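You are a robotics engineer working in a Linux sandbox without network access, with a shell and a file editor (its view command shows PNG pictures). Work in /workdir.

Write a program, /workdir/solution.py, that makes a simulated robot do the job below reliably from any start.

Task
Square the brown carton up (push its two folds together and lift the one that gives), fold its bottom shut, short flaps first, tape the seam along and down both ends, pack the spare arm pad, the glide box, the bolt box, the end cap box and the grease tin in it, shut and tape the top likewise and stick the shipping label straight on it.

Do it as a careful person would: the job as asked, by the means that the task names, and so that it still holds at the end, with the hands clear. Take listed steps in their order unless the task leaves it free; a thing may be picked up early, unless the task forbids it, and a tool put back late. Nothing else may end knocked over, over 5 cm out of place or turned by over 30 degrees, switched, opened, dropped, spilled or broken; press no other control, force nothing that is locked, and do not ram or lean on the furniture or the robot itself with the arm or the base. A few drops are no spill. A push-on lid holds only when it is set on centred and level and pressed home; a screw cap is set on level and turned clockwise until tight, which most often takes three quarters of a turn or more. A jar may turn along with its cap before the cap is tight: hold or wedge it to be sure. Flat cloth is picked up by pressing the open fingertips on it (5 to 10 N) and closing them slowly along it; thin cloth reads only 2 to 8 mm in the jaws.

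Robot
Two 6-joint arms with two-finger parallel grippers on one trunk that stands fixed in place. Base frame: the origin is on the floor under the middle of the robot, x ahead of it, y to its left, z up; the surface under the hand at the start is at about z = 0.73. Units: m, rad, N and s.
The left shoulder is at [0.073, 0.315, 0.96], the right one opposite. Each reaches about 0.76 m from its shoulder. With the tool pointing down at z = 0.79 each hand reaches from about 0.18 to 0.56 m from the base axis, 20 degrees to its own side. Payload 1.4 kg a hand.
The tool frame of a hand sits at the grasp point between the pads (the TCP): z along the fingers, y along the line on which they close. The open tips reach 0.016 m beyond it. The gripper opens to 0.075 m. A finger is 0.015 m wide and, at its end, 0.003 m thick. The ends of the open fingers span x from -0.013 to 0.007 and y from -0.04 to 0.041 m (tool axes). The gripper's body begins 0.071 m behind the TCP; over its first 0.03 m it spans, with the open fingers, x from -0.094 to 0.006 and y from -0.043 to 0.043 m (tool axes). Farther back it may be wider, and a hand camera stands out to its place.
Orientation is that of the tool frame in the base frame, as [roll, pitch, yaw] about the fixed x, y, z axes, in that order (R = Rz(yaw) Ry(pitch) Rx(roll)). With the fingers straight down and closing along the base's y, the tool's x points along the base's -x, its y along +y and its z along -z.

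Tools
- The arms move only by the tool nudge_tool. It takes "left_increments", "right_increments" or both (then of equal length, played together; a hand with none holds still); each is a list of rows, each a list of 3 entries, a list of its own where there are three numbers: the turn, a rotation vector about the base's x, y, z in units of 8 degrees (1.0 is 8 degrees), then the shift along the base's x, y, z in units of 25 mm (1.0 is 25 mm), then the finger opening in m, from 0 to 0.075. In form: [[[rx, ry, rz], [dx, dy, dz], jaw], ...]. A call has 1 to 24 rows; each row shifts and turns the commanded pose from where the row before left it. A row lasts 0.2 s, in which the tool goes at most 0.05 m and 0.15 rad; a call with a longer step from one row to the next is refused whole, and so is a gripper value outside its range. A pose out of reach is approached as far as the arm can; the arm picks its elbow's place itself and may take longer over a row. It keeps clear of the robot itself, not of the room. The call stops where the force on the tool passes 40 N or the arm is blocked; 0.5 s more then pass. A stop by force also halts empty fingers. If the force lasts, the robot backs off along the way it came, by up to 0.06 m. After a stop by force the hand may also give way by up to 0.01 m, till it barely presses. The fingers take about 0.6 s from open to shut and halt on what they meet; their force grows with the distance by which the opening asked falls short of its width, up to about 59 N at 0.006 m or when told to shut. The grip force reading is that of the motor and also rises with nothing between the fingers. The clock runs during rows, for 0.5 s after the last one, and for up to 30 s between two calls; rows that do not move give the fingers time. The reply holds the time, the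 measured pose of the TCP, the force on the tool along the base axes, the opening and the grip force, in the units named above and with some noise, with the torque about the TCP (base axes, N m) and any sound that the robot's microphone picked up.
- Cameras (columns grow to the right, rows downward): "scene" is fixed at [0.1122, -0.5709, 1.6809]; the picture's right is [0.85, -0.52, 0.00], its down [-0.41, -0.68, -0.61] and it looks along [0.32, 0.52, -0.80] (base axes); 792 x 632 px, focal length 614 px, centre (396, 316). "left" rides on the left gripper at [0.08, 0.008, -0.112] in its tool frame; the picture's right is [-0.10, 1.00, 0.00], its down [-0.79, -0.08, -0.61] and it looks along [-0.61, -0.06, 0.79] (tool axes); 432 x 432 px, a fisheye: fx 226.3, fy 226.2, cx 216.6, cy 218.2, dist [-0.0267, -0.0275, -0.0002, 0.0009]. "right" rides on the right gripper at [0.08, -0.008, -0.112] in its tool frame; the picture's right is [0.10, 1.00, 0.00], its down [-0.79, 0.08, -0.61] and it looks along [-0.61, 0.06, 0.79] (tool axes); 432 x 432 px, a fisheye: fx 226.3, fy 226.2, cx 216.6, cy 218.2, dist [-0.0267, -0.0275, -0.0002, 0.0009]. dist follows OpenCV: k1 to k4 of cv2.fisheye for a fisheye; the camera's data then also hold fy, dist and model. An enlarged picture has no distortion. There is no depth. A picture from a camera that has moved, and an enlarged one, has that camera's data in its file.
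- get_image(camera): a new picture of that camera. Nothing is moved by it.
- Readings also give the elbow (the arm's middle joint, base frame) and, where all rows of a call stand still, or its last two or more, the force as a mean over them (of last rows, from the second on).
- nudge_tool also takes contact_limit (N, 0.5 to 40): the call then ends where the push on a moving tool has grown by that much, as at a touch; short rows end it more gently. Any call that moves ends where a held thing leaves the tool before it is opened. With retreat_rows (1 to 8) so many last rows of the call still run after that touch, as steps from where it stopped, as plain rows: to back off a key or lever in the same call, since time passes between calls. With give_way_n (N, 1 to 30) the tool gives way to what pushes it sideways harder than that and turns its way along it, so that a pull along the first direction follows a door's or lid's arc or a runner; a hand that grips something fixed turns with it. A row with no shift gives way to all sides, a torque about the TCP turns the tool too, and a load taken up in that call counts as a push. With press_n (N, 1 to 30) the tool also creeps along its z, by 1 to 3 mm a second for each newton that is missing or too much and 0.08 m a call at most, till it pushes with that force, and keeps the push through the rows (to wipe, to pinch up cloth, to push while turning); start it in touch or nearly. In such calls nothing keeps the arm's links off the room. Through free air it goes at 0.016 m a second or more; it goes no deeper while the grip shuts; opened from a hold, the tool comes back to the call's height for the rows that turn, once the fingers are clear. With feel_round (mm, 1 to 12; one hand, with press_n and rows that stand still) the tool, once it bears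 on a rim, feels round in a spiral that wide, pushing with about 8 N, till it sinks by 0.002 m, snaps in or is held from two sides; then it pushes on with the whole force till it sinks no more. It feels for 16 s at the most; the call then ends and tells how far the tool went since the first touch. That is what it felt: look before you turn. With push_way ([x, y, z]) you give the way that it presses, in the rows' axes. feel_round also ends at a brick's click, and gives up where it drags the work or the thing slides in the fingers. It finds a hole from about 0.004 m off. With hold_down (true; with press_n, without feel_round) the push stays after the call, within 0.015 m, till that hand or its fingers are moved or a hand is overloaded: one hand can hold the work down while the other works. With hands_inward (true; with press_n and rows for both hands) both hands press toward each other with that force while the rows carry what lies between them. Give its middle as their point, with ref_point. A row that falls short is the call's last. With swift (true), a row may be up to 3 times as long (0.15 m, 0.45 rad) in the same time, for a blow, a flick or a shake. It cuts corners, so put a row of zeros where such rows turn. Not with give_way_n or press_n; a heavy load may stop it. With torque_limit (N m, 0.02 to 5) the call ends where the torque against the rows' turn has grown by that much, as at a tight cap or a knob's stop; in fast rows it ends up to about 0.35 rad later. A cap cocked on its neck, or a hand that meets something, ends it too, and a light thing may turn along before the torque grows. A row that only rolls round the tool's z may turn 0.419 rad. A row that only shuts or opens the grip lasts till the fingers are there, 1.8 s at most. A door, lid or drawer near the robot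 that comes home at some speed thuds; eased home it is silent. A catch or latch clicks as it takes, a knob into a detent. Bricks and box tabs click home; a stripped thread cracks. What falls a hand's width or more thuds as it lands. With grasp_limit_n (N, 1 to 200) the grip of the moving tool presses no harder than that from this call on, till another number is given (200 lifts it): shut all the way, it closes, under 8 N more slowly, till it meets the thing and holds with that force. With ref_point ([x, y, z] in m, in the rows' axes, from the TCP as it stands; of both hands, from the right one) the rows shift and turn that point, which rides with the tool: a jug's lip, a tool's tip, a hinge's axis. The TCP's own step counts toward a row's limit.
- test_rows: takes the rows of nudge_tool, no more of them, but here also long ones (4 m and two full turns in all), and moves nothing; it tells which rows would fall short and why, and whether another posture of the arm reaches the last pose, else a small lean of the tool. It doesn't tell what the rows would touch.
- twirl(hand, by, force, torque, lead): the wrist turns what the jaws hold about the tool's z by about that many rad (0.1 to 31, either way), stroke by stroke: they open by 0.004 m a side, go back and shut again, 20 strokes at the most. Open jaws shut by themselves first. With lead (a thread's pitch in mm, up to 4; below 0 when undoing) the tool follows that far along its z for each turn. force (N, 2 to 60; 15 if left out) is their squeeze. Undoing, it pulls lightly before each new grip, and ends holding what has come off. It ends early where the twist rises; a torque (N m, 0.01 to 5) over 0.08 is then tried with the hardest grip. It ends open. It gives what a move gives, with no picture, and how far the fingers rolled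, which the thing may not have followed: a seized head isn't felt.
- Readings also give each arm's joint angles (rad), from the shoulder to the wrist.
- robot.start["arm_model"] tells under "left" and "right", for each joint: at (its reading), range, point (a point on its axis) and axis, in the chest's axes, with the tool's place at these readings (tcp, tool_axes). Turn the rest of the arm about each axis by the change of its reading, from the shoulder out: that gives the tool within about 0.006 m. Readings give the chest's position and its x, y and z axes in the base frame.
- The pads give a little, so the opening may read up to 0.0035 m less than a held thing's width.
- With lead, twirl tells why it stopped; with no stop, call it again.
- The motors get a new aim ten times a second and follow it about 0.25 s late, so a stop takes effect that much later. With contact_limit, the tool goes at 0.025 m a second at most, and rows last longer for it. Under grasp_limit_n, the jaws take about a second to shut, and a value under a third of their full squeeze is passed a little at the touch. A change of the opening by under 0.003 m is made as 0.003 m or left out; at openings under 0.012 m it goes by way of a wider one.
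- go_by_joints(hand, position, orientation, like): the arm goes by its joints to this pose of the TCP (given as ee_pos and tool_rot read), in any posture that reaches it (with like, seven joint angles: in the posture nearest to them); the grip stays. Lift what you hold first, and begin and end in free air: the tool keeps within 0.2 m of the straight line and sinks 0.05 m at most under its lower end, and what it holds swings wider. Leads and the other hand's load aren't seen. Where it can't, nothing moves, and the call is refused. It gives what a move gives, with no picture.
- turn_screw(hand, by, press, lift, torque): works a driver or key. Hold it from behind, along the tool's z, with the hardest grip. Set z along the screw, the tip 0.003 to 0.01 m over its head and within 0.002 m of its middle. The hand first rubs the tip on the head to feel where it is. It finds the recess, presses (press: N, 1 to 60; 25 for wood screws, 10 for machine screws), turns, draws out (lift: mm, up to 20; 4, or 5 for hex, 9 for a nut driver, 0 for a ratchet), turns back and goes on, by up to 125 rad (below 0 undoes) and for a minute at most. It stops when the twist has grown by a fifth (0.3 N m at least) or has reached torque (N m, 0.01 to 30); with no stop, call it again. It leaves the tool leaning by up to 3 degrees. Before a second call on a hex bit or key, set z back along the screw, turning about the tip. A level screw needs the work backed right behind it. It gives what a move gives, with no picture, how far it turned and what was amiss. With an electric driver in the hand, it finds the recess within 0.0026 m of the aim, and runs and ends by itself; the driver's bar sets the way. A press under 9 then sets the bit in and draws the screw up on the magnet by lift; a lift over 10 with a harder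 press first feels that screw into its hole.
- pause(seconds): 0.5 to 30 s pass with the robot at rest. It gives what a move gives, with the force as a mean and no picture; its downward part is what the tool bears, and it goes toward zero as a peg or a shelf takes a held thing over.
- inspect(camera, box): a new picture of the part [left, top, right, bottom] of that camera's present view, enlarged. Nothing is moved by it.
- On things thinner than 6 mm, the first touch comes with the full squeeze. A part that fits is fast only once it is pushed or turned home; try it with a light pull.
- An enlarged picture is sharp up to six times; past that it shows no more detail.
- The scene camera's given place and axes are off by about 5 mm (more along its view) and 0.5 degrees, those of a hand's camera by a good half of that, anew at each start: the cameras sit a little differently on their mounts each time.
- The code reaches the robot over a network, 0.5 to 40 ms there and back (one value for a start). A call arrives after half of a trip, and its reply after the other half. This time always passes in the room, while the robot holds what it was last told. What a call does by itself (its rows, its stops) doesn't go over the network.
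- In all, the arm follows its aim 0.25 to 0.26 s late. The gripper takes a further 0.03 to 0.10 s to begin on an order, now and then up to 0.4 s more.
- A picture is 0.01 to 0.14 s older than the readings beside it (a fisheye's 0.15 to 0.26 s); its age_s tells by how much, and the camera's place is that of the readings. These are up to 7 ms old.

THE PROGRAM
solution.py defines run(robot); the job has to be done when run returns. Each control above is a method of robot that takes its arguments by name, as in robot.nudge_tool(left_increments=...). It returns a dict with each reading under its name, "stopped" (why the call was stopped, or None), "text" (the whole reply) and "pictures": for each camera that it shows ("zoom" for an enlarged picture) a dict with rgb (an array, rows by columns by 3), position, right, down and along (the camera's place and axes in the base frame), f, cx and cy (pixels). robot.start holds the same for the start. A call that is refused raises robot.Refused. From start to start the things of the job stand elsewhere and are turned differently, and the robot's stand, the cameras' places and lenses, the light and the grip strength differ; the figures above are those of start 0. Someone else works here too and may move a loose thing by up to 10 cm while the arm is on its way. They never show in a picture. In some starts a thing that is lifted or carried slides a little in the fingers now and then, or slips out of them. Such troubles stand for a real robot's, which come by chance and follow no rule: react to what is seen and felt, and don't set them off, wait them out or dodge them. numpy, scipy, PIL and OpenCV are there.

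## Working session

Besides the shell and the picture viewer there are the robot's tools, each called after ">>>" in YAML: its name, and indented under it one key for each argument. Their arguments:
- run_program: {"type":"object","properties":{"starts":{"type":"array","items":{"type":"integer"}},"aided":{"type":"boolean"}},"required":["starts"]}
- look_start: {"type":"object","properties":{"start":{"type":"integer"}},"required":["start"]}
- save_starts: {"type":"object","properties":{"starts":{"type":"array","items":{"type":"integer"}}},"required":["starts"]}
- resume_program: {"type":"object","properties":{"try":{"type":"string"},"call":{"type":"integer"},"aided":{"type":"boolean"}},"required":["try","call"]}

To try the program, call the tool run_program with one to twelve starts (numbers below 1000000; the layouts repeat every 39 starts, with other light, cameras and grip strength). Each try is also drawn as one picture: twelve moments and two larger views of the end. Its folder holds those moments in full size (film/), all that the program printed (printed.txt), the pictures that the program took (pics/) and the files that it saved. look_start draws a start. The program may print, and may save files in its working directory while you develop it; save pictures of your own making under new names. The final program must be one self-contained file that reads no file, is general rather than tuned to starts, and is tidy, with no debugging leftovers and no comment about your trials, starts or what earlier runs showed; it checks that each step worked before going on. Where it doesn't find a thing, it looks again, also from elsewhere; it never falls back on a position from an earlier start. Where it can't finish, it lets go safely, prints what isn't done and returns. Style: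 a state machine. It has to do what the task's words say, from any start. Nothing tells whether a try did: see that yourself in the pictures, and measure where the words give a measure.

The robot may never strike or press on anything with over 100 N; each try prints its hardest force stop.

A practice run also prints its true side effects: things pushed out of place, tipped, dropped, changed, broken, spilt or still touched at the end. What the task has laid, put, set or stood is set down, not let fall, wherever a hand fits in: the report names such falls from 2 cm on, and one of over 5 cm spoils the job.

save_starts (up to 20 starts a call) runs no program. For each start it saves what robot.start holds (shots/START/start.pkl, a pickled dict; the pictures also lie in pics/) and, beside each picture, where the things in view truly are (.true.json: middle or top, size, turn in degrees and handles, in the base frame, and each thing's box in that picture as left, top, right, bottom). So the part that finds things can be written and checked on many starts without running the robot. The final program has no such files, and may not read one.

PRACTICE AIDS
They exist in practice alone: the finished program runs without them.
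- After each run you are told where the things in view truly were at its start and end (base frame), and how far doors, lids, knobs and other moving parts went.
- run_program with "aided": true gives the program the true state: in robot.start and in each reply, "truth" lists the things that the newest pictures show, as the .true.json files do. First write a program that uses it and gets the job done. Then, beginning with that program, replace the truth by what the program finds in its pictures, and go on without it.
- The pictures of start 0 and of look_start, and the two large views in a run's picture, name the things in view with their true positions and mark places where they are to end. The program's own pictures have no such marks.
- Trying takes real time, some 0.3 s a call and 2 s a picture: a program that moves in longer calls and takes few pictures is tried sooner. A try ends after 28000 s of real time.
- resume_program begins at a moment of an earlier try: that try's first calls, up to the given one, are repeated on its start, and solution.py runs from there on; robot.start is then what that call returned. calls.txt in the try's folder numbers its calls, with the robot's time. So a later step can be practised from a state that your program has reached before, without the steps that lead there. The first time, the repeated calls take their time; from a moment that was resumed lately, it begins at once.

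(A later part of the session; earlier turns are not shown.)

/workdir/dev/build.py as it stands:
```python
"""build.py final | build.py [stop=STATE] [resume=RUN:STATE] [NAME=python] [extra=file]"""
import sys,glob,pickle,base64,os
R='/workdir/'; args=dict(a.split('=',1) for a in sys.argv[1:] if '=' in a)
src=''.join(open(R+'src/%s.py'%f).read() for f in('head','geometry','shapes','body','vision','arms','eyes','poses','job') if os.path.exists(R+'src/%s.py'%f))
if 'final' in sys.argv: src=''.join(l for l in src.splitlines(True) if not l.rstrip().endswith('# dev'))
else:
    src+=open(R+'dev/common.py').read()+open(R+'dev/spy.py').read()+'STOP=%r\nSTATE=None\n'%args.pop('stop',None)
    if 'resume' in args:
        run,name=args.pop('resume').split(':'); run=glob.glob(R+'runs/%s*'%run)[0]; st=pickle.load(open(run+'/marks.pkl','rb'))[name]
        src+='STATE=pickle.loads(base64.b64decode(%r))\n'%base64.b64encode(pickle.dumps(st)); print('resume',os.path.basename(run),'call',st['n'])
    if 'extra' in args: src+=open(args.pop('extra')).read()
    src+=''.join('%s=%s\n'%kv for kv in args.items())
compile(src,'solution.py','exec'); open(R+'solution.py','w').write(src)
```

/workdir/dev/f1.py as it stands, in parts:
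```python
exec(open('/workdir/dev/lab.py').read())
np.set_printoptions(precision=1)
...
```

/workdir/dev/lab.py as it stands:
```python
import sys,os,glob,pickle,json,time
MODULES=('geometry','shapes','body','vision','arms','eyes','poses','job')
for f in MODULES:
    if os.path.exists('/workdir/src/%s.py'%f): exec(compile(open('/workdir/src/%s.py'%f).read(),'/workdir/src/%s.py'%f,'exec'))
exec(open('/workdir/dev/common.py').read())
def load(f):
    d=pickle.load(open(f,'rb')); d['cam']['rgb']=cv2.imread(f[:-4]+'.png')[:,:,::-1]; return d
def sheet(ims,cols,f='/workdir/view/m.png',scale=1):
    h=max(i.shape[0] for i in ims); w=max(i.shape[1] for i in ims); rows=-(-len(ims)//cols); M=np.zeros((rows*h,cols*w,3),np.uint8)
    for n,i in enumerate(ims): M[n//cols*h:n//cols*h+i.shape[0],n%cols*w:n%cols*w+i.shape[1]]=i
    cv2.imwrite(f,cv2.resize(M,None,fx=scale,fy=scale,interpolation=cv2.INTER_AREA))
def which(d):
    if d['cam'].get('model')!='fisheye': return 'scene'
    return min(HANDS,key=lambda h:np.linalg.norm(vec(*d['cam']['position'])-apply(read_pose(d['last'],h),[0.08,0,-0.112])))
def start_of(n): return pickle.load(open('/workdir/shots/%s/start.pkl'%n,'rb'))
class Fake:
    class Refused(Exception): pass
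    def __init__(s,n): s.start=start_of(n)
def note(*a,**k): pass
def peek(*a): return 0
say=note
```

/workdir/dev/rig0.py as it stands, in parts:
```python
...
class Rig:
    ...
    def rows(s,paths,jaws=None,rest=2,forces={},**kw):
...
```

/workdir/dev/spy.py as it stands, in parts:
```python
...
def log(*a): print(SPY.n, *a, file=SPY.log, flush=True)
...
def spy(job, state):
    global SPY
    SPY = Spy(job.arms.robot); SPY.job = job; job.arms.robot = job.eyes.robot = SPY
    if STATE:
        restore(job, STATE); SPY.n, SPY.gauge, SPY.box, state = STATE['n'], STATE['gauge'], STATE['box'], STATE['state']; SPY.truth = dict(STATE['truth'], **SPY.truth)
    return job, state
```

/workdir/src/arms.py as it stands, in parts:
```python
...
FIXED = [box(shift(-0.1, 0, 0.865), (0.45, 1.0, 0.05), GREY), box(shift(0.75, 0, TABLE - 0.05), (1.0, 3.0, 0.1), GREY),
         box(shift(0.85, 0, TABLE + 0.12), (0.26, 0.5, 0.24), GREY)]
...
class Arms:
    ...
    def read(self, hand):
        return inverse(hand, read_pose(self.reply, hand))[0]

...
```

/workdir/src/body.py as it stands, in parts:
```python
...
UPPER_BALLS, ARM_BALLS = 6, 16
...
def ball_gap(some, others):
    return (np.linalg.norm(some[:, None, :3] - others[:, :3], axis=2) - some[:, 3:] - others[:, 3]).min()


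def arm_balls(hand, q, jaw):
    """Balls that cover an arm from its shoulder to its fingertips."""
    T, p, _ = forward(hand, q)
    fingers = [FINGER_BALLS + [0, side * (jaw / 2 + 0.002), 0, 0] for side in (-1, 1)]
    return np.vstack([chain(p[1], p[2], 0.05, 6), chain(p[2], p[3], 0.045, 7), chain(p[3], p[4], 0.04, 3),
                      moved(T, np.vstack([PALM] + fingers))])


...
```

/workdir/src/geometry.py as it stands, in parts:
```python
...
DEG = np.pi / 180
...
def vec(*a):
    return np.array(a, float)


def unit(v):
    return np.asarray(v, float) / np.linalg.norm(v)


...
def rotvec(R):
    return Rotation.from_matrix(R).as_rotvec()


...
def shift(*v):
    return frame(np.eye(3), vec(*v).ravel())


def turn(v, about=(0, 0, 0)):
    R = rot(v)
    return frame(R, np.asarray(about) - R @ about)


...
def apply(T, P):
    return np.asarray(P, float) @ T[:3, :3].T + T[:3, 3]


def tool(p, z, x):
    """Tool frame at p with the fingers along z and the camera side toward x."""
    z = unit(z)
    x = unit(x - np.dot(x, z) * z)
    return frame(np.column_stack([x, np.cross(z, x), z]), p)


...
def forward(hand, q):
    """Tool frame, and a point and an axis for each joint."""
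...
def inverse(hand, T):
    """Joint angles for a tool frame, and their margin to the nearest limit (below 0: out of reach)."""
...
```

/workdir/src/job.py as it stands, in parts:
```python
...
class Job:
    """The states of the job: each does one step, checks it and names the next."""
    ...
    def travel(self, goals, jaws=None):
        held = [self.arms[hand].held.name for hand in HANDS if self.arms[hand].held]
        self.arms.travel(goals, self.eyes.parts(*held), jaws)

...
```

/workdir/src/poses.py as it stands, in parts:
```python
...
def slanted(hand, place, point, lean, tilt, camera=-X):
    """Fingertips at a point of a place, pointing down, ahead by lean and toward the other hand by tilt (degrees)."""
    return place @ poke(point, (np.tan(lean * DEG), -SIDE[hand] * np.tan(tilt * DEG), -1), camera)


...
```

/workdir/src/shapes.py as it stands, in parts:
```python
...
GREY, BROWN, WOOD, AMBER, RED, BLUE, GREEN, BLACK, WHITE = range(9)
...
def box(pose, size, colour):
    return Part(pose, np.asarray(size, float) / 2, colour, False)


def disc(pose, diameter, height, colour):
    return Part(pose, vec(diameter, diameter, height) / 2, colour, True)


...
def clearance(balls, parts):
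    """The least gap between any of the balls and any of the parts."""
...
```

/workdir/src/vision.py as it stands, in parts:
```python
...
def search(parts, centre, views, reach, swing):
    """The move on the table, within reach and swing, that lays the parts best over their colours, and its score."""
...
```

```bash
cd /workdir; cat > dev/x_probe2.py <<'E'

def run(robot):
    job=Job(robot); spy(job,''); A=job.arms; rng=np.random.default_rng(int(robot.start['left_ee_pos'][0]*1e4))
    A.travel(dict(left=slanted('left',np.eye(4),(0.42,0.2,0.95),20,0),right=slanted('right',np.eye(4),(0.3,-0.6,0.98),14,0)),[])
    q0=inverse('left',A['left'].told)[0]; data=[]
    while len(data)<330:
        z=unit(vec(rng.uniform(-0.3,1.2),rng.uniform(-1,1),rng.uniform(-1,-0.1))); p=vec(rng.uniform(.36,.46),rng.uniform(-0.15,0.4),rng.uniform(.76,1.0))
        T=tool(p,z,-X)@turn(rng.uniform(-2,2)*Z); q,m=inverse('left',T)
        if m<0.1 or clearance(arm_balls('left',q,0.04)[UPPER_BALLS:],FIXED[:1])<0.09: continue
        P=[shift(-0.01*k*X)@T for k in range(20)]; Q=[inverse('left',a) for a in P]
        n=next((i for i,a in enumerate(Q) if a[1]<0.03),20)
        if n<5 or clearance(arm_balls('left',Q[n-1][0],0.04)[UPPER_BALLS:],FIXED[:1])>0.04: continue
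        poses=[forward('left',a)[0] for a in np.linspace(q0,q,5)[1:4]]+P[:n]; rows=[]; last=A['left'].told
        for T in poses:
            rows.append([(rotvec(T[:3,:3]@last[:3,:3].T)/(8*DEG)).tolist(),((T-last)[:3,3]/0.025).tolist(),0.04]); last=T
        try: data.append((poses,robot.test_rows(left_increments=rows)['text']))
        except robot.Refused as e: log(e)
    pickle.dump(data,open('data.pkl','wb'))
E
python3 dev/build.py extra=dev/x_probe2.py
```

```text
(no output)
```

>>> run_program:
  starts: [5,6]

```text
start 5: the program ran to its end; ended at 11 s after 331 calls; force stops 0; side effects: none; picture: runs/065_start5/film.png
truly, at the start (base frame, m): brown carton middle [0.44, 0.025, 0.732], turned -90.0 degrees; spare arm pad middle [0.52, 0.318, 0.754], turned 90.0 degrees; brown carton inside top [0.395, 0.025, 0.818], turned -90.0 degrees; glide box middle [0.73, 0.278, 0.761], turned 90.0 degrees; bolt box middle [0.635, 0.273, 0.757], turned 90.0 degrees; end cap box middle [0.73, 0.373, 0.759], turned 180.0 degrees; grease tin middle [0.625, 0.368, 0.757], turned 90.0 degrees; shipping label middle [0.535, -0.515, 0.817], turned -90.0 degrees; brown carton back bottom flap middle [0.346, -0.145, 0.742], turned to 0.0 degrees (shut 90.0, open 0.0); brown carton front bottom flap middle [0.346, 0.025, 0.732], turned to 0.0 degrees (shut 90.0, open 0.0); brown carton back wall middle [0.44, -0.145, 0.742], turned to 178.0 degrees (shut 90.0, open 0.0); brown carton left bottom flap middle [0.35, 0.06, 0.739], turned to 0.0 degrees (shut 90.0, open 0.0); brown carton left wall middle [0.44, 0.06, 0.739], turned to 2.0 degrees (shut 90.0, open 0.0); brown carton back top flap middle [0.534, -0.145, 0.742], turned to 0.0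 degrees (shut 90.0, open 0.0); brown carton front top flap middle [0.534, 0.025, 0.732], turned to 0.0 degrees (shut 90.0, open 0.0); brown carton left top flap middle [0.53, 0.06, 0.739], turned to 0.0 degrees (shut 90.0, open 0.0)
truly, at the end (base frame, m): brown carton middle [0.44, 0.025, 0.732], turned -90.0 degrees; spare arm pad middle [0.52, 0.318, 0.754], turned 90.0 degrees; brown carton inside top [0.395, 0.025, 0.818], turned -90.0 degrees; glide box middle [0.73, 0.278, 0.761], turned 90.0 degrees; bolt box middle [0.635, 0.273, 0.757], turned 90.0 degrees; end cap box middle [0.73, 0.373, 0.759], turned 180.0 degrees; grease tin middle [0.625, 0.368, 0.757], turned 90.0 degrees; shipping label middle [0.535, -0.515, 0.817], turned -90.0 degrees; brown carton left wall middle [0.44, 0.06, 0.739], turned to 2.0 degrees (shut 90.0, open 0.0); brown carton left bottom flap middle [0.35, 0.06, 0.739], turned to 0.0 degrees (shut 90.0, open 0.0); brown carton left top flap middle [0.53, 0.06, 0.739], turned to 0.0 degrees (shut 90.0, open 0.0); brown carton front bottom flap middle [0.346, 0.025, 0.732], turned to 0.0 degrees (shut 90.0, open 0.0); brown carton front top flap middle [0.534, 0.025, 0.732], turned to 0.0 degrees (shut 90.0, open 0.0); order board middle [0.615, 0.318, 0.736], turned 90.0 degrees; label feeder middle [0.561, -0.515, 0.779], turned -90.0 degrees; packing board middle [0.52, -0.445, 0.736], turned -90.0 degrees
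truly, parts that move: brown carton back bottom flap turns from 90 (shut) to 0 (open) degrees: 0 at the start, 0 to 0 on the way, 0 at the end; brown carton front bottom flap turns from 90 (shut) to 0 (open) degrees: 0 at the start, 0 to 0 on the way, 0 at the end; brown carton back wall turns from 90 (shut) to 0 (open) degrees: 178 at the start, 178 to 178 on the way, 178 at the end; brown carton left bottom flap turns from 90 (shut) to 0 (open) degrees: 0 at the start, 0 to 0 on the way, 0 at the end; brown carton left wall turns from 90 (shut) to 0 (open) degrees: 2 at the start, 2 to 2 on the way, 2 at the end; brown carton back top flap turns from 90 (shut) to 0 (open) degrees: 0 at the start, 0 to 0 on the way, 0 at the end; brown carton front top flap turns from 90 (shut) to 0 (open) degrees: 0 at the start, 0 to 0 on the way, 0 at the end; brown carton left top flap turns from 90 (shut) to 0 (open) degrees: 0 at the start, 0 to 0 on the way, 0 at the end

start 6: the program ran to its end; ended at 12 s after 331 calls; force stops 0; side effects: none; picture: runs/065_start6/film.png
truly, at the start (base frame, m): brown carton middle [0.397, 0.182, 0.732], turned -86.0 degrees; spare arm pad middle [0.6, 0.438, 0.754], turned -93.0 degrees; brown carton inside top [0.353, 0.179, 0.818], turned -86.0 degrees; glide box middle [0.393, 0.49, 0.761], turned -93.0 degrees; bolt box middle [0.488, 0.49, 0.757], turned -93.0 degrees; end cap box middle [0.388, 0.395, 0.759], turned -3.0 degrees; grease tin middle [0.493, 0.394, 0.757], turned -93.0 degrees; shipping label middle [0.533, -0.332, 0.817], turned -88.0 degrees; brown carton back bottom flap middle [0.316, 0.005, 0.742], turned to 0.0 degrees (shut 90.0, open 0.0); brown carton right bottom flap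 middle [0.323, -0.029, 0.735], turned to -0.0 degrees (shut 90.0, open 0.0); brown carton back wall middle [0.41, 0.012, 0.742], turned to 178.0 degrees (shut 90.0, open 0.0); brown carton front bottom flap middle [0.303, 0.175, 0.732], turned to 0.0 degrees (shut 90.0, open 0.0); brown carton right wall middle [0.412, -0.023, 0.735], turned to 2.0 degrees (shut 90.0, open 0.0); brown carton left bottom flap middle [0.305, 0.21, 0.739], turned to 0.0 degrees (shut 90.0, open 0.0); order board middle [0.506, 0.444, 0.736], turned -93.0 degrees; brown carton left wall middle [0.394, 0.217, 0.739], turned to 2.0 degrees (shut 90.0, open 0.0)
truly, at the end (base frame, m): brown carton middle [0.397, 0.182, 0.732], turned -86.0 degrees; spare arm pad middle [0.6, 0.438, 0.754], turned -93.0 degrees; brown carton inside top [0.353, 0.179, 0.818], turned -86.0 degrees; glide box middle [0.393, 0.49, 0.761], turned -93.0 degrees; bolt box middle [0.488, 0.49, 0.757], turned -93.0 degrees; end cap box middle [0.388, 0.395, 0.759], turned -3.0 degrees; grease tin middle [0.493, 0.394, 0.757], turned -93.0 degrees; shipping label middle [0.533, -0.332, 0.817], turned -88.0 degrees; brown carton left wall middle [0.394, 0.217, 0.739], turned to 2.0 degrees (shut 90.0, open 0.0); brown carton left top flap middle [0.484, 0.224, 0.739], turned to 0.0 degrees (shut 90.0, open 0.0); brown carton left bottom flap middle [0.305, 0.21, 0.739], turned to 0.0 degrees (shut 90.0, open 0.0); brown carton front bottom flap middle [0.303, 0.175, 0.732], turned to 0.0 degrees (shut 90.0, open 0.0); brown carton back wall middle [0.41, 0.012, 0.742], turned to 178.0 degrees (shut 90.0, open 0.0); brown carton back top flap middle [0.503, 0.019, 0.742], turned to 0.0 degrees (shut 90.0, open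 0.0); brown carton back bottom flap middle [0.316, 0.005, 0.742], turned to 0.0 degrees (shut 90.0, open 0.0); brown carton right wall middle [0.412, -0.023, 0.735], turned to 2.0 degrees (shut 90.0, open 0.0)
truly, parts that move: brown carton back bottom flap turns from 90 (shut) to 0 (open) degrees: 0 at the start, 0 to 0 on the way, 0 at the end; brown carton right bottom flap turns from 90 (shut) to 0 (open) degrees: -0 at the start, -0 to -0 on the way, -0 at the end; brown carton back wall turns from 90 (shut) to 0 (open) degrees: 178 at the start, 178 to 178 on the way, 178 at the end; brown carton front bottom flap turns from 90 (shut) to 0 (open) degrees: 0 at the start, 0 to 0 on the way, 0 at the end; brown carton right wall turns from 90 (shut) to 0 (open) degrees: 2 at the start, 2 to 2 on the way, 2 at the end; brown carton left bottom flap turns from 90 (shut) to 0 (open) degrees: 0 at the start, 0 to 0 on the way, 0 at the end; brown carton left wall turns from 90 (shut) to 0 (open) degrees: 2 at the start, 2 to 2 on the way, 2 at the end; brown carton left top flap turns from 90 (shut) to 0 (open) degrees: 0 at the start, 0 to 0 on the way, 0 at the end
```

```bash
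cd /workdir; cat > /tmp/a.py <<'E'
exec(open('/workdir/dev/lab.py').read())
import re,collections
D=sum((pickle.load(open(f,'rb')) for f in glob.glob('runs/065*/data.pkl')),[])
print(collections.Counter(re.sub(r'-?[\d.]+','#',t)[:90] for _,t in D).most_common(8)); print(D[3][1]); print(D[5][1])
out=[]
for P,t in D:
    m=re.search(r"row (\d+): ([^;]*); short by ([\d.]+) m",t)
    if not m: out.append((P[-1],0,P[3:])); continue
    k=int(m[1])-1
    if 'body' in m[2] and k>3: out.append((P[k],1,P[3:k]))
print(len(out),sum(o[1] for o in out)); pickle.dump(out,open('/tmp/bound.pkl','wb'))
for T,b,_ in [o for o in out if o[1]][:60]:
    q=inverse('left',T)[0]; p=forward('left',q)[1]; B=arm_balls('left',q,.04); g=[clearance(B[i:i+1],FIXED[:1]) for i in range(len(B))]; i=6+np.argmin(g[6:])
    print('w',p[3],'k',p[4],'cam',apply(T,[.08,0,-.112]),'gap %.3f'%g[i],i,'self %.3f'%ball_gap(B[:UPPER_BALLS],B[ARM_BALLS:]),q[2:].round(2))
E
python3 /tmp/a.py
```

```text
[('every row is in reach', 252), ("left hand would fall short: row #, #, # (row #: the arm would meet the robot's body; short", 59), ("left hand would fall short: row # (row #: the arm would meet the robot's body; short by # ", 54), ("left hand would fall short: row #, #, #, #, # (row #: the arm would meet the robot's body;", 47), ("left hand would fall short: row #, #, #, #, #, # (row #: the arm would meet the robot's bo", 43), ("left hand would fall short: row #, #, #, # (row #: the arm would meet the robot's body; sh", 40), ("left hand would fall short: row #, # (row #: the arm would meet the robot's body; short by", 34), ("left hand would fall short: row #, #, #, #, #, #, # (row #: the arm would meet the robot's", 33)]
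every row is in reach
every row is in reach
660 408
w [0.183 0.192 0.989] k [0.229 0.151 0.948] cam [0.179 0.127 0.825] gap 0.021 23 self 0.121 [ 2.81 -0.82 -0.11 -0.38]
w [ 0.228 -0.03   0.979] k [0.209 0.006 0.918] cam [0.123 0.11  0.91 ] gap 0.010 23 self 0.090 [ 1.89  1.13  0.52 -0.56]
w [0.149 0.184 0.947] k [0.184 0.139 0.9  ] cam [0.239 0.193 0.789] gap 0.013 14 self 0.108 [ 2.89 -1.08 -0.1   0.74]
w [0.188 0.18  0.948] k [0.216 0.155 0.884] cam [0.18  0.254 0.799] gap 0.037 23 self 0.118 [ 2.77 -0.62  1.24 -0.07]
w [ 0.195 -0.086  1.016] k [ 0.199 -0.097  0.943] cam [ 0.18  -0.147  0.819] gap 0.024 23 self 0.222 [ 1.65  0.58  0.9  -1.73]
w [ 0.2   -0.109  1.006] k [ 0.204 -0.119  0.933] cam [ 0.181 -0.053  0.816] gap 0.025 23 self 0.220 [ 1.52  0.64  1.03 -0.81]
w [0.193 0.107 1.084] k [0.199 0.099 1.011] cam [0.117 0.013 0.945] gap 0.034 31 self 0.138 [ 2.38  0.61  0.12 -1.7 ]
w [0.158 0.181 0.96 ] k [0.2   0.13  0.928] cam [0.176 0.118 0.795] gap 0.032 12 self 0.115 [ 2.86 -1.19 -0.13 -0.16]
w [0.173 0.089 0.995] k [0.148 0.136 0.943] cam [0.198 0.216 1.04 ] gap 0.018 15 self 0.042 [2.5  1.1  1.05 0.61]
w [0.168 0.259 0.989] k [0.178 0.255 0.916] cam [0.214 0.273 0.787] gap 0.019 15 self 0.030 [ 2.99 -0.01  1.38 -1.63]
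w [0.123 0.214 1.001] k [0.165 0.157 0.98 ] cam [0.175 0.091 0.862] gap 0.013 23 self 0.074 [ 3.01 -1.01  0.64 -0.69]
w [0.238 0.011 1.028] k [0.22  0.04  0.962] cam [0.183 0.083 0.839] gap 0.022 23 self 0.165 [ 2.01  1.09  1.1  -1.61]
w [0.126 0.027 1.037] k [0.119 0.055 0.969] cam [0.174 0.159 1.036] gap 0.023 24 self 0.057 [2.27 0.97 1.05 0.53]
w [0.204 0.249 0.994] k [0.254 0.232 0.942] cam [0.182 0.144 0.869] gap 0.018 23 self 0.101 [ 2.85 -0.6  -0.3  -0.87]
w [0.177 0.439 1.086] k [0.182 0.445 1.012] cam [0.143 0.321 0.977] gap 0.070 23 self -0.013 [ 2.57  0.66 -1.04 -0.05]
w [0.304 0.468 0.959] k [0.285 0.455 0.889] cam [0.183 0.373 0.855] gap 0.022 23 self 0.078 [ 2.25  0.6  -0.87  0.4 ]
w [0.158 0.278 1.103] k [0.205 0.268 1.046] cam [0.125 0.243 0.94 ] gap 0.026 23 self -0.014 [ 2.74  0.37 -0.9   0.01]
w [ 0.136 -0.064  1.032] k [ 0.133 -0.052  0.96 ] cam [0.16  0.08  0.959] gap 0.021 18 self 0.100 [1.84 0.88 0.81 0.17]
w [0.139 0.125 0.958] k [0.161 0.078 0.905] cam [0.165 0.065 0.771] gap -0.001 15 self 0.142 [ 2.7  -0.75  1.02 -0.83]
w [0.32  0.264 0.948] k [0.304 0.266 0.876] cam [0.178 0.303 0.84 ] gap 0.020 23 self 0.071 [ 2.4   0.38  0.92 -0.32]
w [ 0.203 -0.125  0.915] k [ 0.185 -0.072  0.866] cam [0.176 0.049 0.925] gap 0.020 15 self 0.062 [ 1.41  1.47  0.87 -0.15]
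w [0.237 0.155 0.903] k [0.283 0.117 0.859] cam [0.177 0.067 0.792] gap 0.037 23 self 0.180 [ 2.52 -1.06 -0.54 -0.83]
w [0.241 0.15  0.892] k [0.278 0.119 0.836] cam [0.178 0.034 0.868] gap 0.021 23 self 0.181 [ 2.48 -0.85 -0.71 -1.6 ]
w [0.19  0.017 1.   ] k [ 0.216 -0.039  0.959] cam [ 0.183 -0.094  0.84 ] gap 0.019 23 self 0.225 [ 2.17 -0.53  0.54 -0.87]
w [0.103 0.144 1.07 ] k [0.108 0.127 0.998] cam [0.076 0.064 0.882] gap -0.029 23 self 0.079 [ 2.67  0.47  0.78 -1.76]
w [0.132 0.11  1.04 ] k [0.143 0.082 0.972] cam [0.187 0.199 0.921] gap 0.029 24 self 0.065 [2.59 0.11 0.58 0.54]
w [0.092 0.261 1.051] k [0.119 0.227 0.991] cam [0.17  0.338 0.933] gap 0.014 24 self -0.004 [3.01 0.44 0.38 0.88]
w [0.206 0.34  1.046] k [0.217 0.343 0.973] cam [0.144 0.248 0.91 ] gap 0.010 23 self 0.022 [ 2.77  0.42 -0.1  -0.58]
w [0.147 0.195 0.989] k [0.15  0.191 0.916] cam [0.12  0.323 0.915] gap -0.004 15 self -0.007 [2.91 0.08 1.22 0.22]
w [ 0.248 -0.066  1.015] k [ 0.259 -0.087  0.944] cam [ 0.178 -0.027  0.853] gap 0.020 23 self 0.228 [ 1.64  0.43  0.09 -0.41]
w [ 0.159 -0.044  0.962] k [ 0.165 -0.066  0.892] cam [ 0.158 -0.113  0.765] gap 0.000 15 self 0.230 [ 1.95  0.14  1.01 -1.58]
w [0.205 0.036 0.979] k [0.221 0.006 0.913] cam [0.182 0.038 0.788] gap 0.045 23 self 0.209 [ 2.23 -0.1   0.74 -0.66]
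w [0.262 0.212 1.014] k [0.279 0.204 0.942] cam [0.176 0.212 0.854] gap 0.014 23 self 0.080 [ 2.55  0.14  0.19 -0.37]
w [0.116 0.162 1.066] k [0.107 0.184 0.996] cam [0.157 0.305 1.029] gap -0.006 24 self -0.001 [2.72 1.04 0.65 0.65]
w [0.15  0.544 1.002] k [0.139 0.514 0.935] cam [0.101 0.392 0.889] gap -0.019 23 self 0.027 [ 2.4   0.82 -1.04  0.69]
w [0.191 0.139 0.949] k [0.233 0.087 0.916] cam [0.183 0.022 0.808] gap 0.032 23 self 0.162 [ 2.64 -1.08  0.14 -0.79]
w [0.108 0.262 1.05 ] k [0.149 0.228 0.999] cam [0.18  0.218 0.867] gap 0.022 23 self 0.017 [ 3.    0.16  1.17 -0.93]
w [0.116 0.199 1.077] k [0.127 0.179 1.006] cam [0.128 0.31  0.972] gap 0.050 27 self -0.013 [2.79 0.55 1.03 0.29]
w [ 0.226 -0.061  1.006] k [ 0.224 -0.056  0.932] cam [0.183 0.024 0.831] gap 0.020 23 self 0.212 [ 1.73  0.76  1.01 -0.85]
w [0.258 0.135 0.959] k [0.29  0.109 0.898] cam [0.167 0.058 0.874] gap 0.008 23 self 0.174 [ 2.43 -0.39 -0.59 -1.02]
w [0.209 0.249 1.016] k [0.239 0.239 0.949] cam [0.173 0.287 0.841] gap 0.015 23 self 0.070 [ 2.8  -0.08 -0.31  0.35]
w [0.155 0.18  1.033] k [0.186 0.141 0.978] cam [0.177 0.216 0.866] gap 0.015 23 self 0.071 [ 2.79 -0.26  0.58  0.09]
w [0.276 0.004 0.979] k [ 0.295 -0.022  0.912] cam [ 0.175 -0.021  0.849] gap 0.016 23 self 0.234 [ 1.91  0.08 -0.31 -0.74]
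w [ 0.168 -0.071  0.97 ] k [ 0.157 -0.032  0.909] cam [0.2   0.082 0.968] gap -0.003 15 self 0.088 [1.8  1.15 0.75 0.42]
w [0.175 0.399 1.076] k [0.193 0.415 1.006] cam [0.137 0.319 0.927] gap 0.019 23 self -0.018 [ 2.69  0.44 -0.84  0.05]
w [0.158 0.211 1.048] k [0.164 0.205 0.974] cam [0.219 0.324 1.01 ] gap 0.035 24 self 0.037 [2.82 0.51 0.74 1.29]
w [0.192 0.403 1.046] k [0.218 0.423 0.98 ] cam [0.17  0.351 0.877] gap 0.006 23 self 0.049 [ 2.71  0.09 -0.94  0.22]
w [0.334 0.493 0.863] k [0.283 0.457 0.822] cam [0.184 0.365 0.826] gap 0.023 23 self 0.099 [ 2.    1.12 -1.23  0.91]
w [0.163 0.093 1.054] k [0.18  0.059 0.99 ] cam [ 0.18  -0.009  0.873] gap 0.018 23 self 0.160 [ 2.46  0.05  0.93 -1.51]
w [0.133 0.272 1.053] k [0.183 0.253 1.001] cam [0.116 0.225 0.887] gap -0.025 23 self 0.026 [ 2.96  0.07 -0.29 -0.3 ]
w [0.278 0.391 0.948] k [0.233 0.372 0.893] cam [0.162 0.327 0.786] gap 0.044 23 self 0.093 [ 2.52  0.81 -1.27  1.64]
w [0.182 0.247 0.995] k [0.246 0.218 0.971] cam [0.168 0.156 0.88 ] gap 0.008 23 self 0.098 [ 2.92 -1.05 -0.81 -0.62]
w [0.169 0.031 0.941] k [ 0.195 -0.033  0.914] cam [ 0.178 -0.152  0.852] gap 0.015 23 self 0.212 [ 2.28 -0.99  0.69 -1.42]
w [0.121 0.119 1.022] k [0.142 0.055 0.992] cam [0.173 0.079 0.862] gap 0.015 23 self 0.151 [ 2.66 -0.76  0.68  0.03]
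w [ 0.206 -0.069  0.882] k [ 0.188 -0.024  0.825] cam [0.257 0.052 0.913] gap 0.025 15 self 0.116 [1.7  1.07 0.97 0.74]
w [0.148 0.024 1.007] k [0.15  0.018 0.933] cam [0.155 0.146 0.889] gap 0.000 23 self 0.088 [2.26 0.37 0.64 0.12]
w [ 0.161 -0.062  1.027] k [ 0.148 -0.014  0.972] cam [0.127 0.114 1.01 ] gap 0.026 26 self 0.034 [ 1.83  1.43  0.7  -0.22]
w [ 0.172 -0.163  0.969] k [ 0.164 -0.127  0.905] cam [ 0.229 -0.032  0.976] gap 0.001 15 self 0.091 [1.21 1.38 0.92 0.6 ]
w [0.148 0.394 1.002] k [0.17  0.417 0.935] cam [0.132 0.444 0.808] gap 0.010 22 self 0.058 [ 2.93 -0.2  -0.71  1.05]
w [0.1   0.347 1.166] k [0.103 0.35  1.092] cam [0.113 0.348 0.957] gap 0.038 23 self -0.019 [ 2.54  1.44 -1.23  1.56]
```

```bash
cd /workdir; cat > /tmp/a.py <<'E'
exec(open('/workdir/dev/lab.py').read())
out=pickle.load(open('/tmp/bound.pkl','rb'))
def feats(T,BODY):
    q=inverse('left',T)[0]; B=arm_balls('left',q,.04)
    g=np.array([clearance(B[i:i+1],BODY) for i in range(6,len(B))])
    return g, ball_gap(B[:UPPER_BALLS],B[ARM_BALLS:])
for lo in(.84,.81,.79,.77):
  for pole in(None,.03,.045):
    BODY=[box(shift(-0.1,0,(lo+.89)/2),(0.45,1.0,.89-lo),GREY)]+([disc(shift(0,0,1.2),2*pole,.8,GREY)] if pole else [])
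    blocked=[feats(T,BODY) for T,b,_ in out if b]; free=[feats(P[-1],BODY) for T,b,P in out if len(P)]
    gb=np.array([min(g.min(),s+0.0) for g,s in blocked]); gf=np.array([min(g.min(),s) for g,s in free])
    print(lo,pole,'blocked pct',np.percentile(gb,[5,25,50,75,90,97,100]),'free',np.percentile(gf,[0,3,10,50]))
BODY=[box(shift(-0.1,0,(.79+.89)/2),(0.45,1.0,.1),GREY),disc(shift(0,0,1.2),.07,.8,GREY)]
for T,b,_ in out:
    if b:
        g,s=feats(T,BODY)
        if min(g.min(),s)>0.028:
            q=inverse('left',T)[0]; p=forward('left',q)[1]; print('w',p[3],'k',p[4],'cam',apply(T,[.08,0,-.112]),'gap %.3f'%g.min(),g.argmin()+6,'self %.3f'%s,q[2:].round(2))
E
python3 /tmp/a.py
```

```text
0.84 None blocked pct [-0.022  0.005  0.017  0.026  0.035  0.046  0.058] free [-0.041 -0.028 -0.015  0.022]
0.84 0.03 blocked pct [-0.022  0.005  0.017  0.026  0.035  0.046  0.058] free [-0.041 -0.028 -0.015  0.021]
0.84 0.045 blocked pct [-0.022  0.005  0.017  0.026  0.035  0.046  0.058] free [-0.044 -0.029 -0.016  0.021]
0.81 None blocked pct [-0.022  0.004  0.016  0.022  0.029  0.044  0.053] free [-0.05  -0.029 -0.015  0.022]
0.81 0.03 blocked pct [-0.022  0.004  0.016  0.022  0.029  0.044  0.053] free [-0.05  -0.029 -0.015  0.021]
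0.81 0.045 blocked pct [-0.022  0.004  0.016  0.022  0.029  0.044  0.053] free [-0.05  -0.03  -0.017  0.021]
0.79 None blocked pct [-0.023  0.003  0.015  0.021  0.029  0.044  0.053] free [-0.057 -0.029 -0.015  0.021]
0.79 0.03 blocked pct [-0.023  0.003  0.015  0.021  0.029  0.044  0.053] free [-0.057 -0.029 -0.016  0.021]
0.79 0.045 blocked pct [-0.023  0.003  0.015  0.021  0.029  0.044  0.053] free [-0.057 -0.03  -0.017  0.021]
0.77 None blocked pct [-0.023  0.003  0.015  0.021  0.029  0.044  0.053] free [-0.057 -0.029 -0.015  0.021]
0.77 0.03 blocked pct [-0.023  0.003  0.015  0.021  0.029  0.044  0.053] free [-0.057 -0.029 -0.016  0.021]
0.77 0.045 blocked pct [-0.023  0.003  0.015  0.021  0.029  0.044  0.053] free [-0.057 -0.03  -0.017  0.021]
w [0.193 0.107 1.084] k [0.199 0.099 1.011] cam [0.117 0.013 0.945] gap 0.034 31 self 0.138 [ 2.38  0.61  0.12 -1.7 ]
w [0.132 0.11  1.04 ] k [0.143 0.082 0.972] cam [0.187 0.199 0.921] gap 0.029 24 self 0.065 [2.59 0.11 0.58 0.54]
w [0.158 0.211 1.048] k [0.164 0.205 0.974] cam [0.219 0.324 1.01 ] gap 0.035 24 self 0.037 [2.82 0.51 0.74 1.29]
w [0.194 0.175 1.006] k [0.175 0.193 0.938] cam [0.206 0.3   1.014] gap 0.029 15 self 0.052 [2.71 0.68 0.99 0.93]
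w [ 0.261 -0.006  0.993] k [0.236 0.032 0.935] cam [0.282 0.155 0.966] gap 0.048 24 self 0.126 [1.91 1.23 0.31 0.86]
w [ 0.17  -0.014  1.036] k [ 0.166 -0.004  0.963] cam [0.175 0.131 0.951] gap 0.038 27 self 0.086 [2.04 0.78 0.62 0.21]
w [0.195 0.571 1.011] k [0.173 0.527 0.956] cam [0.232 0.434 1.034] gap 0.035 28 self 0.080 [ 2.2   1.22 -0.81 -0.7 ]
w [0.246 0.237 0.944] k [0.221 0.245 0.874] cam [0.236 0.367 0.932] gap 0.047 24 self 0.088 [2.68 0.3  0.8  1.21]
w [0.184 0.037 1.023] k [0.184 0.037 0.949] cam [0.19  0.034 0.814] gap 0.029 23 self 0.172 [ 2.24  0.52  1.19 -1.61]
w [0.201 0.086 1.002] k [0.18  0.119 0.94 ] cam [0.215 0.232 1.005] gap 0.034 15 self 0.056 [2.41 0.94 0.78 0.66]
w [0.194 0.148 0.962] k [0.227 0.11  0.908] cam [0.256 0.136 0.779] gap 0.044 24 self 0.150 [ 2.66 -0.69 -0.61  0.76]
w [0.167 0.206 1.012] k [0.199 0.178 0.951] cam [0.212 0.247 0.835] gap 0.045 25 self 0.080 [ 2.86 -0.26 -0.31  0.71]
w [0.225 0.228 0.951] k [0.236 0.223 0.878] cam [0.21  0.092 0.903] gap 0.052 31 self 0.106 [ 2.75 -0.21 -0.58 -1.84]
w [0.174 0.106 1.074] k [0.184 0.09  1.003] cam [ 0.127 -0.012  0.934] gap 0.031 23 self 0.139 [ 2.44  0.44  0.25 -1.89]
w [0.183 0.238 1.032] k [0.21  0.224 0.964] cam [0.152 0.103 0.945] gap 0.045 31 self 0.063 [ 2.84  0.08 -0.27 -1.53]
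w [0.191 0.3   1.008] k [0.203 0.3   0.935] cam [0.2   0.404 0.848] gap 0.043 27 self 0.041 [ 2.91  0.14 -0.27  1.43]
w [ 0.208 -0.08   1.   ] k [ 0.199 -0.057  0.93 ] cam [0.236 0.072 0.943] gap 0.044 15 self 0.127 [1.67 1.03 0.41 0.55]
w [0.173 0.17  1.053] k [0.199 0.14  0.99 ] cam [0.236 0.191 0.871] gap 0.035 26 self 0.109 [ 2.68  0.03 -0.48  0.91]
w [0.198 0.151 0.987] k [0.189 0.161 0.915] cam [0.24  0.28  0.953] gap 0.028 15 self 0.088 [2.65 0.4  0.7  1.07]
w [0.25  0.501 0.944] k [0.219 0.468 0.885] cam [0.198 0.348 0.944] gap 0.051 31 self 0.037 [ 2.34  0.84 -0.66 -0.36]
w [0.148 0.243 1.015] k [0.177 0.225 0.949] cam [0.19  0.15  0.837] gap 0.033 23 self 0.034 [ 2.99 -0.06  0.73 -1.53]
w [ 0.198 -0.072  0.995] k [ 0.188 -0.043  0.927] cam [0.191 0.091 0.946] gap 0.033 15 self 0.092 [1.74 1.08 0.53 0.21]
w [0.227 0.184 0.911] k [0.195 0.206 0.849] cam [0.137 0.249 0.734] gap 0.030 15 self 0.097 [ 2.63  0.39  1.17 -1.58]
w [0.194 0.333 1.007] k [0.205 0.336 0.934] cam [0.14  0.217 0.93 ] gap 0.031 23 self 0.032 [ 2.89  0.13 -0.68 -0.75]
w [0.313 0.228 0.949] k [0.278 0.238 0.884] cam [0.189 0.29  0.797] gap 0.031 23 self 0.124 [ 2.4   0.67  1.34 -1.2 ]
w [0.27  0.079 0.967] k [0.243 0.108 0.904] cam [0.168 0.218 0.929] gap 0.044 23 self 0.029 [2.21 0.9  0.36 0.02]
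w [0.242 0.481 0.995] k [0.215 0.454 0.931] cam [0.237 0.329 0.977] gap 0.045 28 self 0.079 [ 2.42  0.89 -0.56 -0.81]
w [0.215 0.224 1.04 ] k [0.196 0.234 0.969] cam [0.165 0.356 1.018] gap 0.039 26 self 0.034 [2.7  0.81 0.81 0.73]
w [0.243 0.297 0.999] k [0.253 0.296 0.926] cam [0.186 0.262 0.813] gap 0.031 23 self 0.091 [ 2.72  0.13  0.72 -0.87]
w [0.23  0.265 0.968] k [0.235 0.264 0.894] cam [0.253 0.132 0.918] gap 0.052 28 self 0.087 [ 2.78 -0.02 -0.61 -1.95]
w [0.308 0.185 0.981] k [0.288 0.195 0.911] cam [0.189 0.192 0.818] gap 0.032 23 self 0.133 [ 2.35  0.63  0.76 -1.11]
w [ 0.233 -0.005  0.944] k [0.207 0.039 0.891] cam [0.191 0.16  0.951] gap 0.042 15 self 0.050 [1.99 1.15 0.59 0.15]
w [0.243 0.318 1.083] k [0.229 0.317 1.01 ] cam [0.22  0.449 0.982] gap 0.037 32 self 0.040 [2.57 0.95 0.22 1.65]
w [0.203 0.14  0.991] k [0.23  0.11  0.929] cam [0.258 0.153 0.804] gap 0.042 24 self 0.150 [ 2.6  -0.32 -0.58  0.87]
w [0.258 0.125 1.022] k [0.268 0.115 0.95 ] cam [0.138 0.081 0.951] gap 0.040 41 self 0.127 [ 2.36  0.29 -0.64 -0.94]
w [0.203 0.019 1.041] k [0.21  0.006 0.969] cam [0.183 0.116 0.895] gap 0.031 23 self 0.123 [2.11 0.43 0.16 0.14]
w [0.204 0.252 0.971] k [0.243 0.239 0.909] cam [0.189 0.301 0.801] gap 0.029 23 self 0.095 [ 2.86 -0.56  1.3  -0.32]
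w [0.204 0.184 0.982] k [0.231 0.163 0.917] cam [0.262 0.216 0.796] gap 0.050 24 self 0.119 [ 2.73 -0.33 -0.56  1.03]
w [0.164 0.231 1.123] k [0.178 0.221 1.051] cam [0.166 0.329 0.97 ] gap 0.035 37 self 0.030 [ 2.61  0.86 -0.1   0.8 ]
w [ 0.214 -0.067  1.013] k [ 0.201 -0.036  0.947] cam [0.204 0.097 0.969] gap 0.046 27 self 0.086 [1.72 1.18 0.4  0.3 ]
w [0.198 0.234 1.   ] k [0.219 0.223 0.93 ] cam [0.205 0.089 0.933] gap 0.053 31 self 0.074 [ 2.84 -0.08 -0.35 -1.94]
w [0.171 0.346 0.974] k [0.211 0.363 0.915] cam [0.188 0.271 0.818] gap 0.029 23 self 0.066 [ 2.99 -0.65 -0.13 -0.6 ]
w [0.263 0.509 0.968] k [0.24  0.486 0.902] cam [0.171 0.37  0.915] gap 0.035 23 self 0.037 [ 2.27  0.76 -0.36 -0.1 ]
w [0.229 0.004 1.024] k [ 0.239 -0.013  0.952] cam [0.272 0.075 0.854] gap 0.048 24 self 0.215 [ 2.01  0.34 -0.29  0.83]
w [0.166 0.004 1.012] k [ 0.184 -0.047  0.961] cam [0.227 0.011 0.846] gap 0.038 24 self 0.224 [ 2.14 -0.28  0.06  0.47]
```

```bash
cd /workdir; dev/l "5|12|14" 200 "haul|== (centre|squeeze)"; dev/l 14 200 "  f[0-9]"
```

```text
## 065_start5
```

```bash
cd /workdir; cat > dev/l <<'E'
#!/bin/bash
# [R=run] l start-regex [width] [grep]: logs of the last run
for r in $(ls -d /workdir/runs/* | grep "/${R:-$(ls /workdir/runs | tail -1 | cut -c1-3)}" | grep -E "start(${1:-.*})$"); do echo "## $(basename $r)"; grep -E "${3:-.}" $r/log.txt | cut -c1-${2:-200}; done
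E
R=064 dev/l "5|12|14" 200 "haul|== (centre|squeeze)"; R=064 dev/l 14 200 "  f[0-9]"
```

```text
## 064_start12
39 == centre t=59
47   haul lag [ 8. 0. 15. 4.] pull [0. 0. 0. 0.]
48   haul lag [3. 1. 8. 3.] pull [0.7 0. 1.4 0.3]
49   haul lag [-1. 1. -2. -1.] pull [1. 0.1 2.1 0.6]
50   haul lag [-1. 1. -7. -2.] pull [1. 0.2 1.9 0.5]
51   haul lag [ 2. 1. -2. -2.] pull [0.8 0.4 1.2 0.3]
52   haul lag [-2. 2. -2. -1.] pull [1. 0.4 1. 0.2]
70   haul lag [ 6. -1. 12. 2.] pull [0. 0. 0. 0.]
71   haul lag [ 4. -1. 11. 2.] pull [ 0.5 -0.1 1.1 0.2]
72   haul lag [ 3. -2. 9. 2.] pull [ 0.9 -0.2 2. 0.3]
73   haul lag [ 2. -1. 5. 2.] pull [ 1.2 -0.3 2.8 0.5]
78 == squeeze t=101
## 064_start14
41 == centre t=61
49   haul lag [ 6. -5. 11. -5.] pull [0. 0. 0. 0.]
50   haul lag [ 4. -7. -2. -5.] pull [ 0.5 -0.5 1. -0.4]
51   haul lag [ 4. -6. -3. -5.] pull [ 0.9 -1.1 0.7 -0.9]
56 == squeeze t=75
## 064_start5
40 == centre t=60
48   haul lag [12. 1. 15. 4.] pull [0. 0. 0. 0.]
49   haul lag [5. 0. 2. 0.] pull [1.1 0. 1.3 0.3]
50   haul lag [ 0. 2. -3. -1.] pull [1.5 0.1 1.5 0.3]
55 == squeeze t=73
## 064_start14
71    f4 nearer 3.6 T[0.509 -0.012 0.737] a[1.00 0.03 -0.00] b1 tilt 0 open 2.0 bot 0/0/0/-0 top ?/0/0/-0 F [ 1 -4 -5] [0 3 1]
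73    f7 nearer 4.6 T[0.509 -0.012 0.737] a[1.00 0.03 -0.00] b2 tilt 0 open 2.0 bot 0/0/0/-0 top ?/0/0/-0 F [ 1 -8 -6] [0 6 1]
75    f7 nearer 4.5 T[0.511 -0.011 0.748] a[1.00 0.03 0.00] b2 tilt -3 open 2.0 bot 0/0/0/-0 top ?/0/0/-0 F [ 1 -8 -6] [0 7 1]
77    f10 nearer 5.2 T[0.511 -0.010 0.748] a[1.00 0.03 0.00] b2 tilt -3 open 2.0 bot 0/0/0/-0 top ?/0/0/-0 F [ 1 -11 -6] [0 9 0]
79    f13 nearer 5.2 T[0.511 -0.010 0.749] a[1.00 0.04 0.00] b2 tilt -3 open 2.0 bot 0/0/0/-0 top ?/0/0/-0 F [ 1 -14 -6] [ 0 13 0]
81    f17 nearer 5.3 T[0.511 -0.010 0.749] a[1.00 0.04 -0.00] b2 tilt -3 open 2.0 bot 0/0/0/-0 top ?/0/0/-0 F [ 1 -18 -6] [-1 16 0]
113    f4 nearer 4.4 T[0.510 -0.005 0.737] a[1.00 0.01 0.00] b1 tilt -0 open 2.0 bot 0/0/0/-0 top ?/0/0/-0 F [ 0 -3 -3] [0 3 1]
115    f7 nearer 5.0 T[0.510 -0.005 0.737] a[1.00 0.01 0.00] b1 tilt -0 open 2.0 bot 0/0/0/-0 top ?/0/0/-0 F [ 0 -6 -3] [0 6 1]
117    f7 nearer 5.1 T[0.508 -0.005 0.746] a[1.00 0.00 0.00] b0 tilt -3 open 2.0 bot 0/0/0/-0 top ?/0/0/-0 F [ 0 -6 -3] [0 6 2]
119    f10 nearer 5.7 T[0.508 -0.005 0.747] a[1.00 0.00 0.00] b0 tilt -3 open 2.0 bot 0/0/0/-0 top ?/0/0/-0 F [ 0 -9 -3] [0 9 2]
121    f12 nearer 7.0 T[0.510 -0.004 0.748] a[1.00 0.01 0.00] b1 tilt 0 open 9.8 bot 0/0/0/-0 top ?/0/0/-0 F [ 1 -12 -4] [ 0 12 1]
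123    f15 nearer 7.5 T[0.510 -0.003 0.748] a[1.00 0.01 0.00] b1 tilt 0 open 10.0 bot 0/0/0/-0 top ?/0/0/-0 F [ 1 -15 -4] [-1 14 1]
125    f18 nearer 7.6 T[0.511 -0.003 0.749] a[1.00 0.01 0.00] b1 tilt 0 open 10.5 bot 0/0/0/-0 top ?/0/0/-0 F [ 1 -18 -4] [-1 17 0]
127    f21 nearer 7.8 T[0.511 -0.003 0.750] a[1.00 0.01 0.00] b1 tilt 0 open 10.8 bot 0/0/0/-0 top ?/0/0/-0 F [ 1 -21 -4] [-1 20 0]
```

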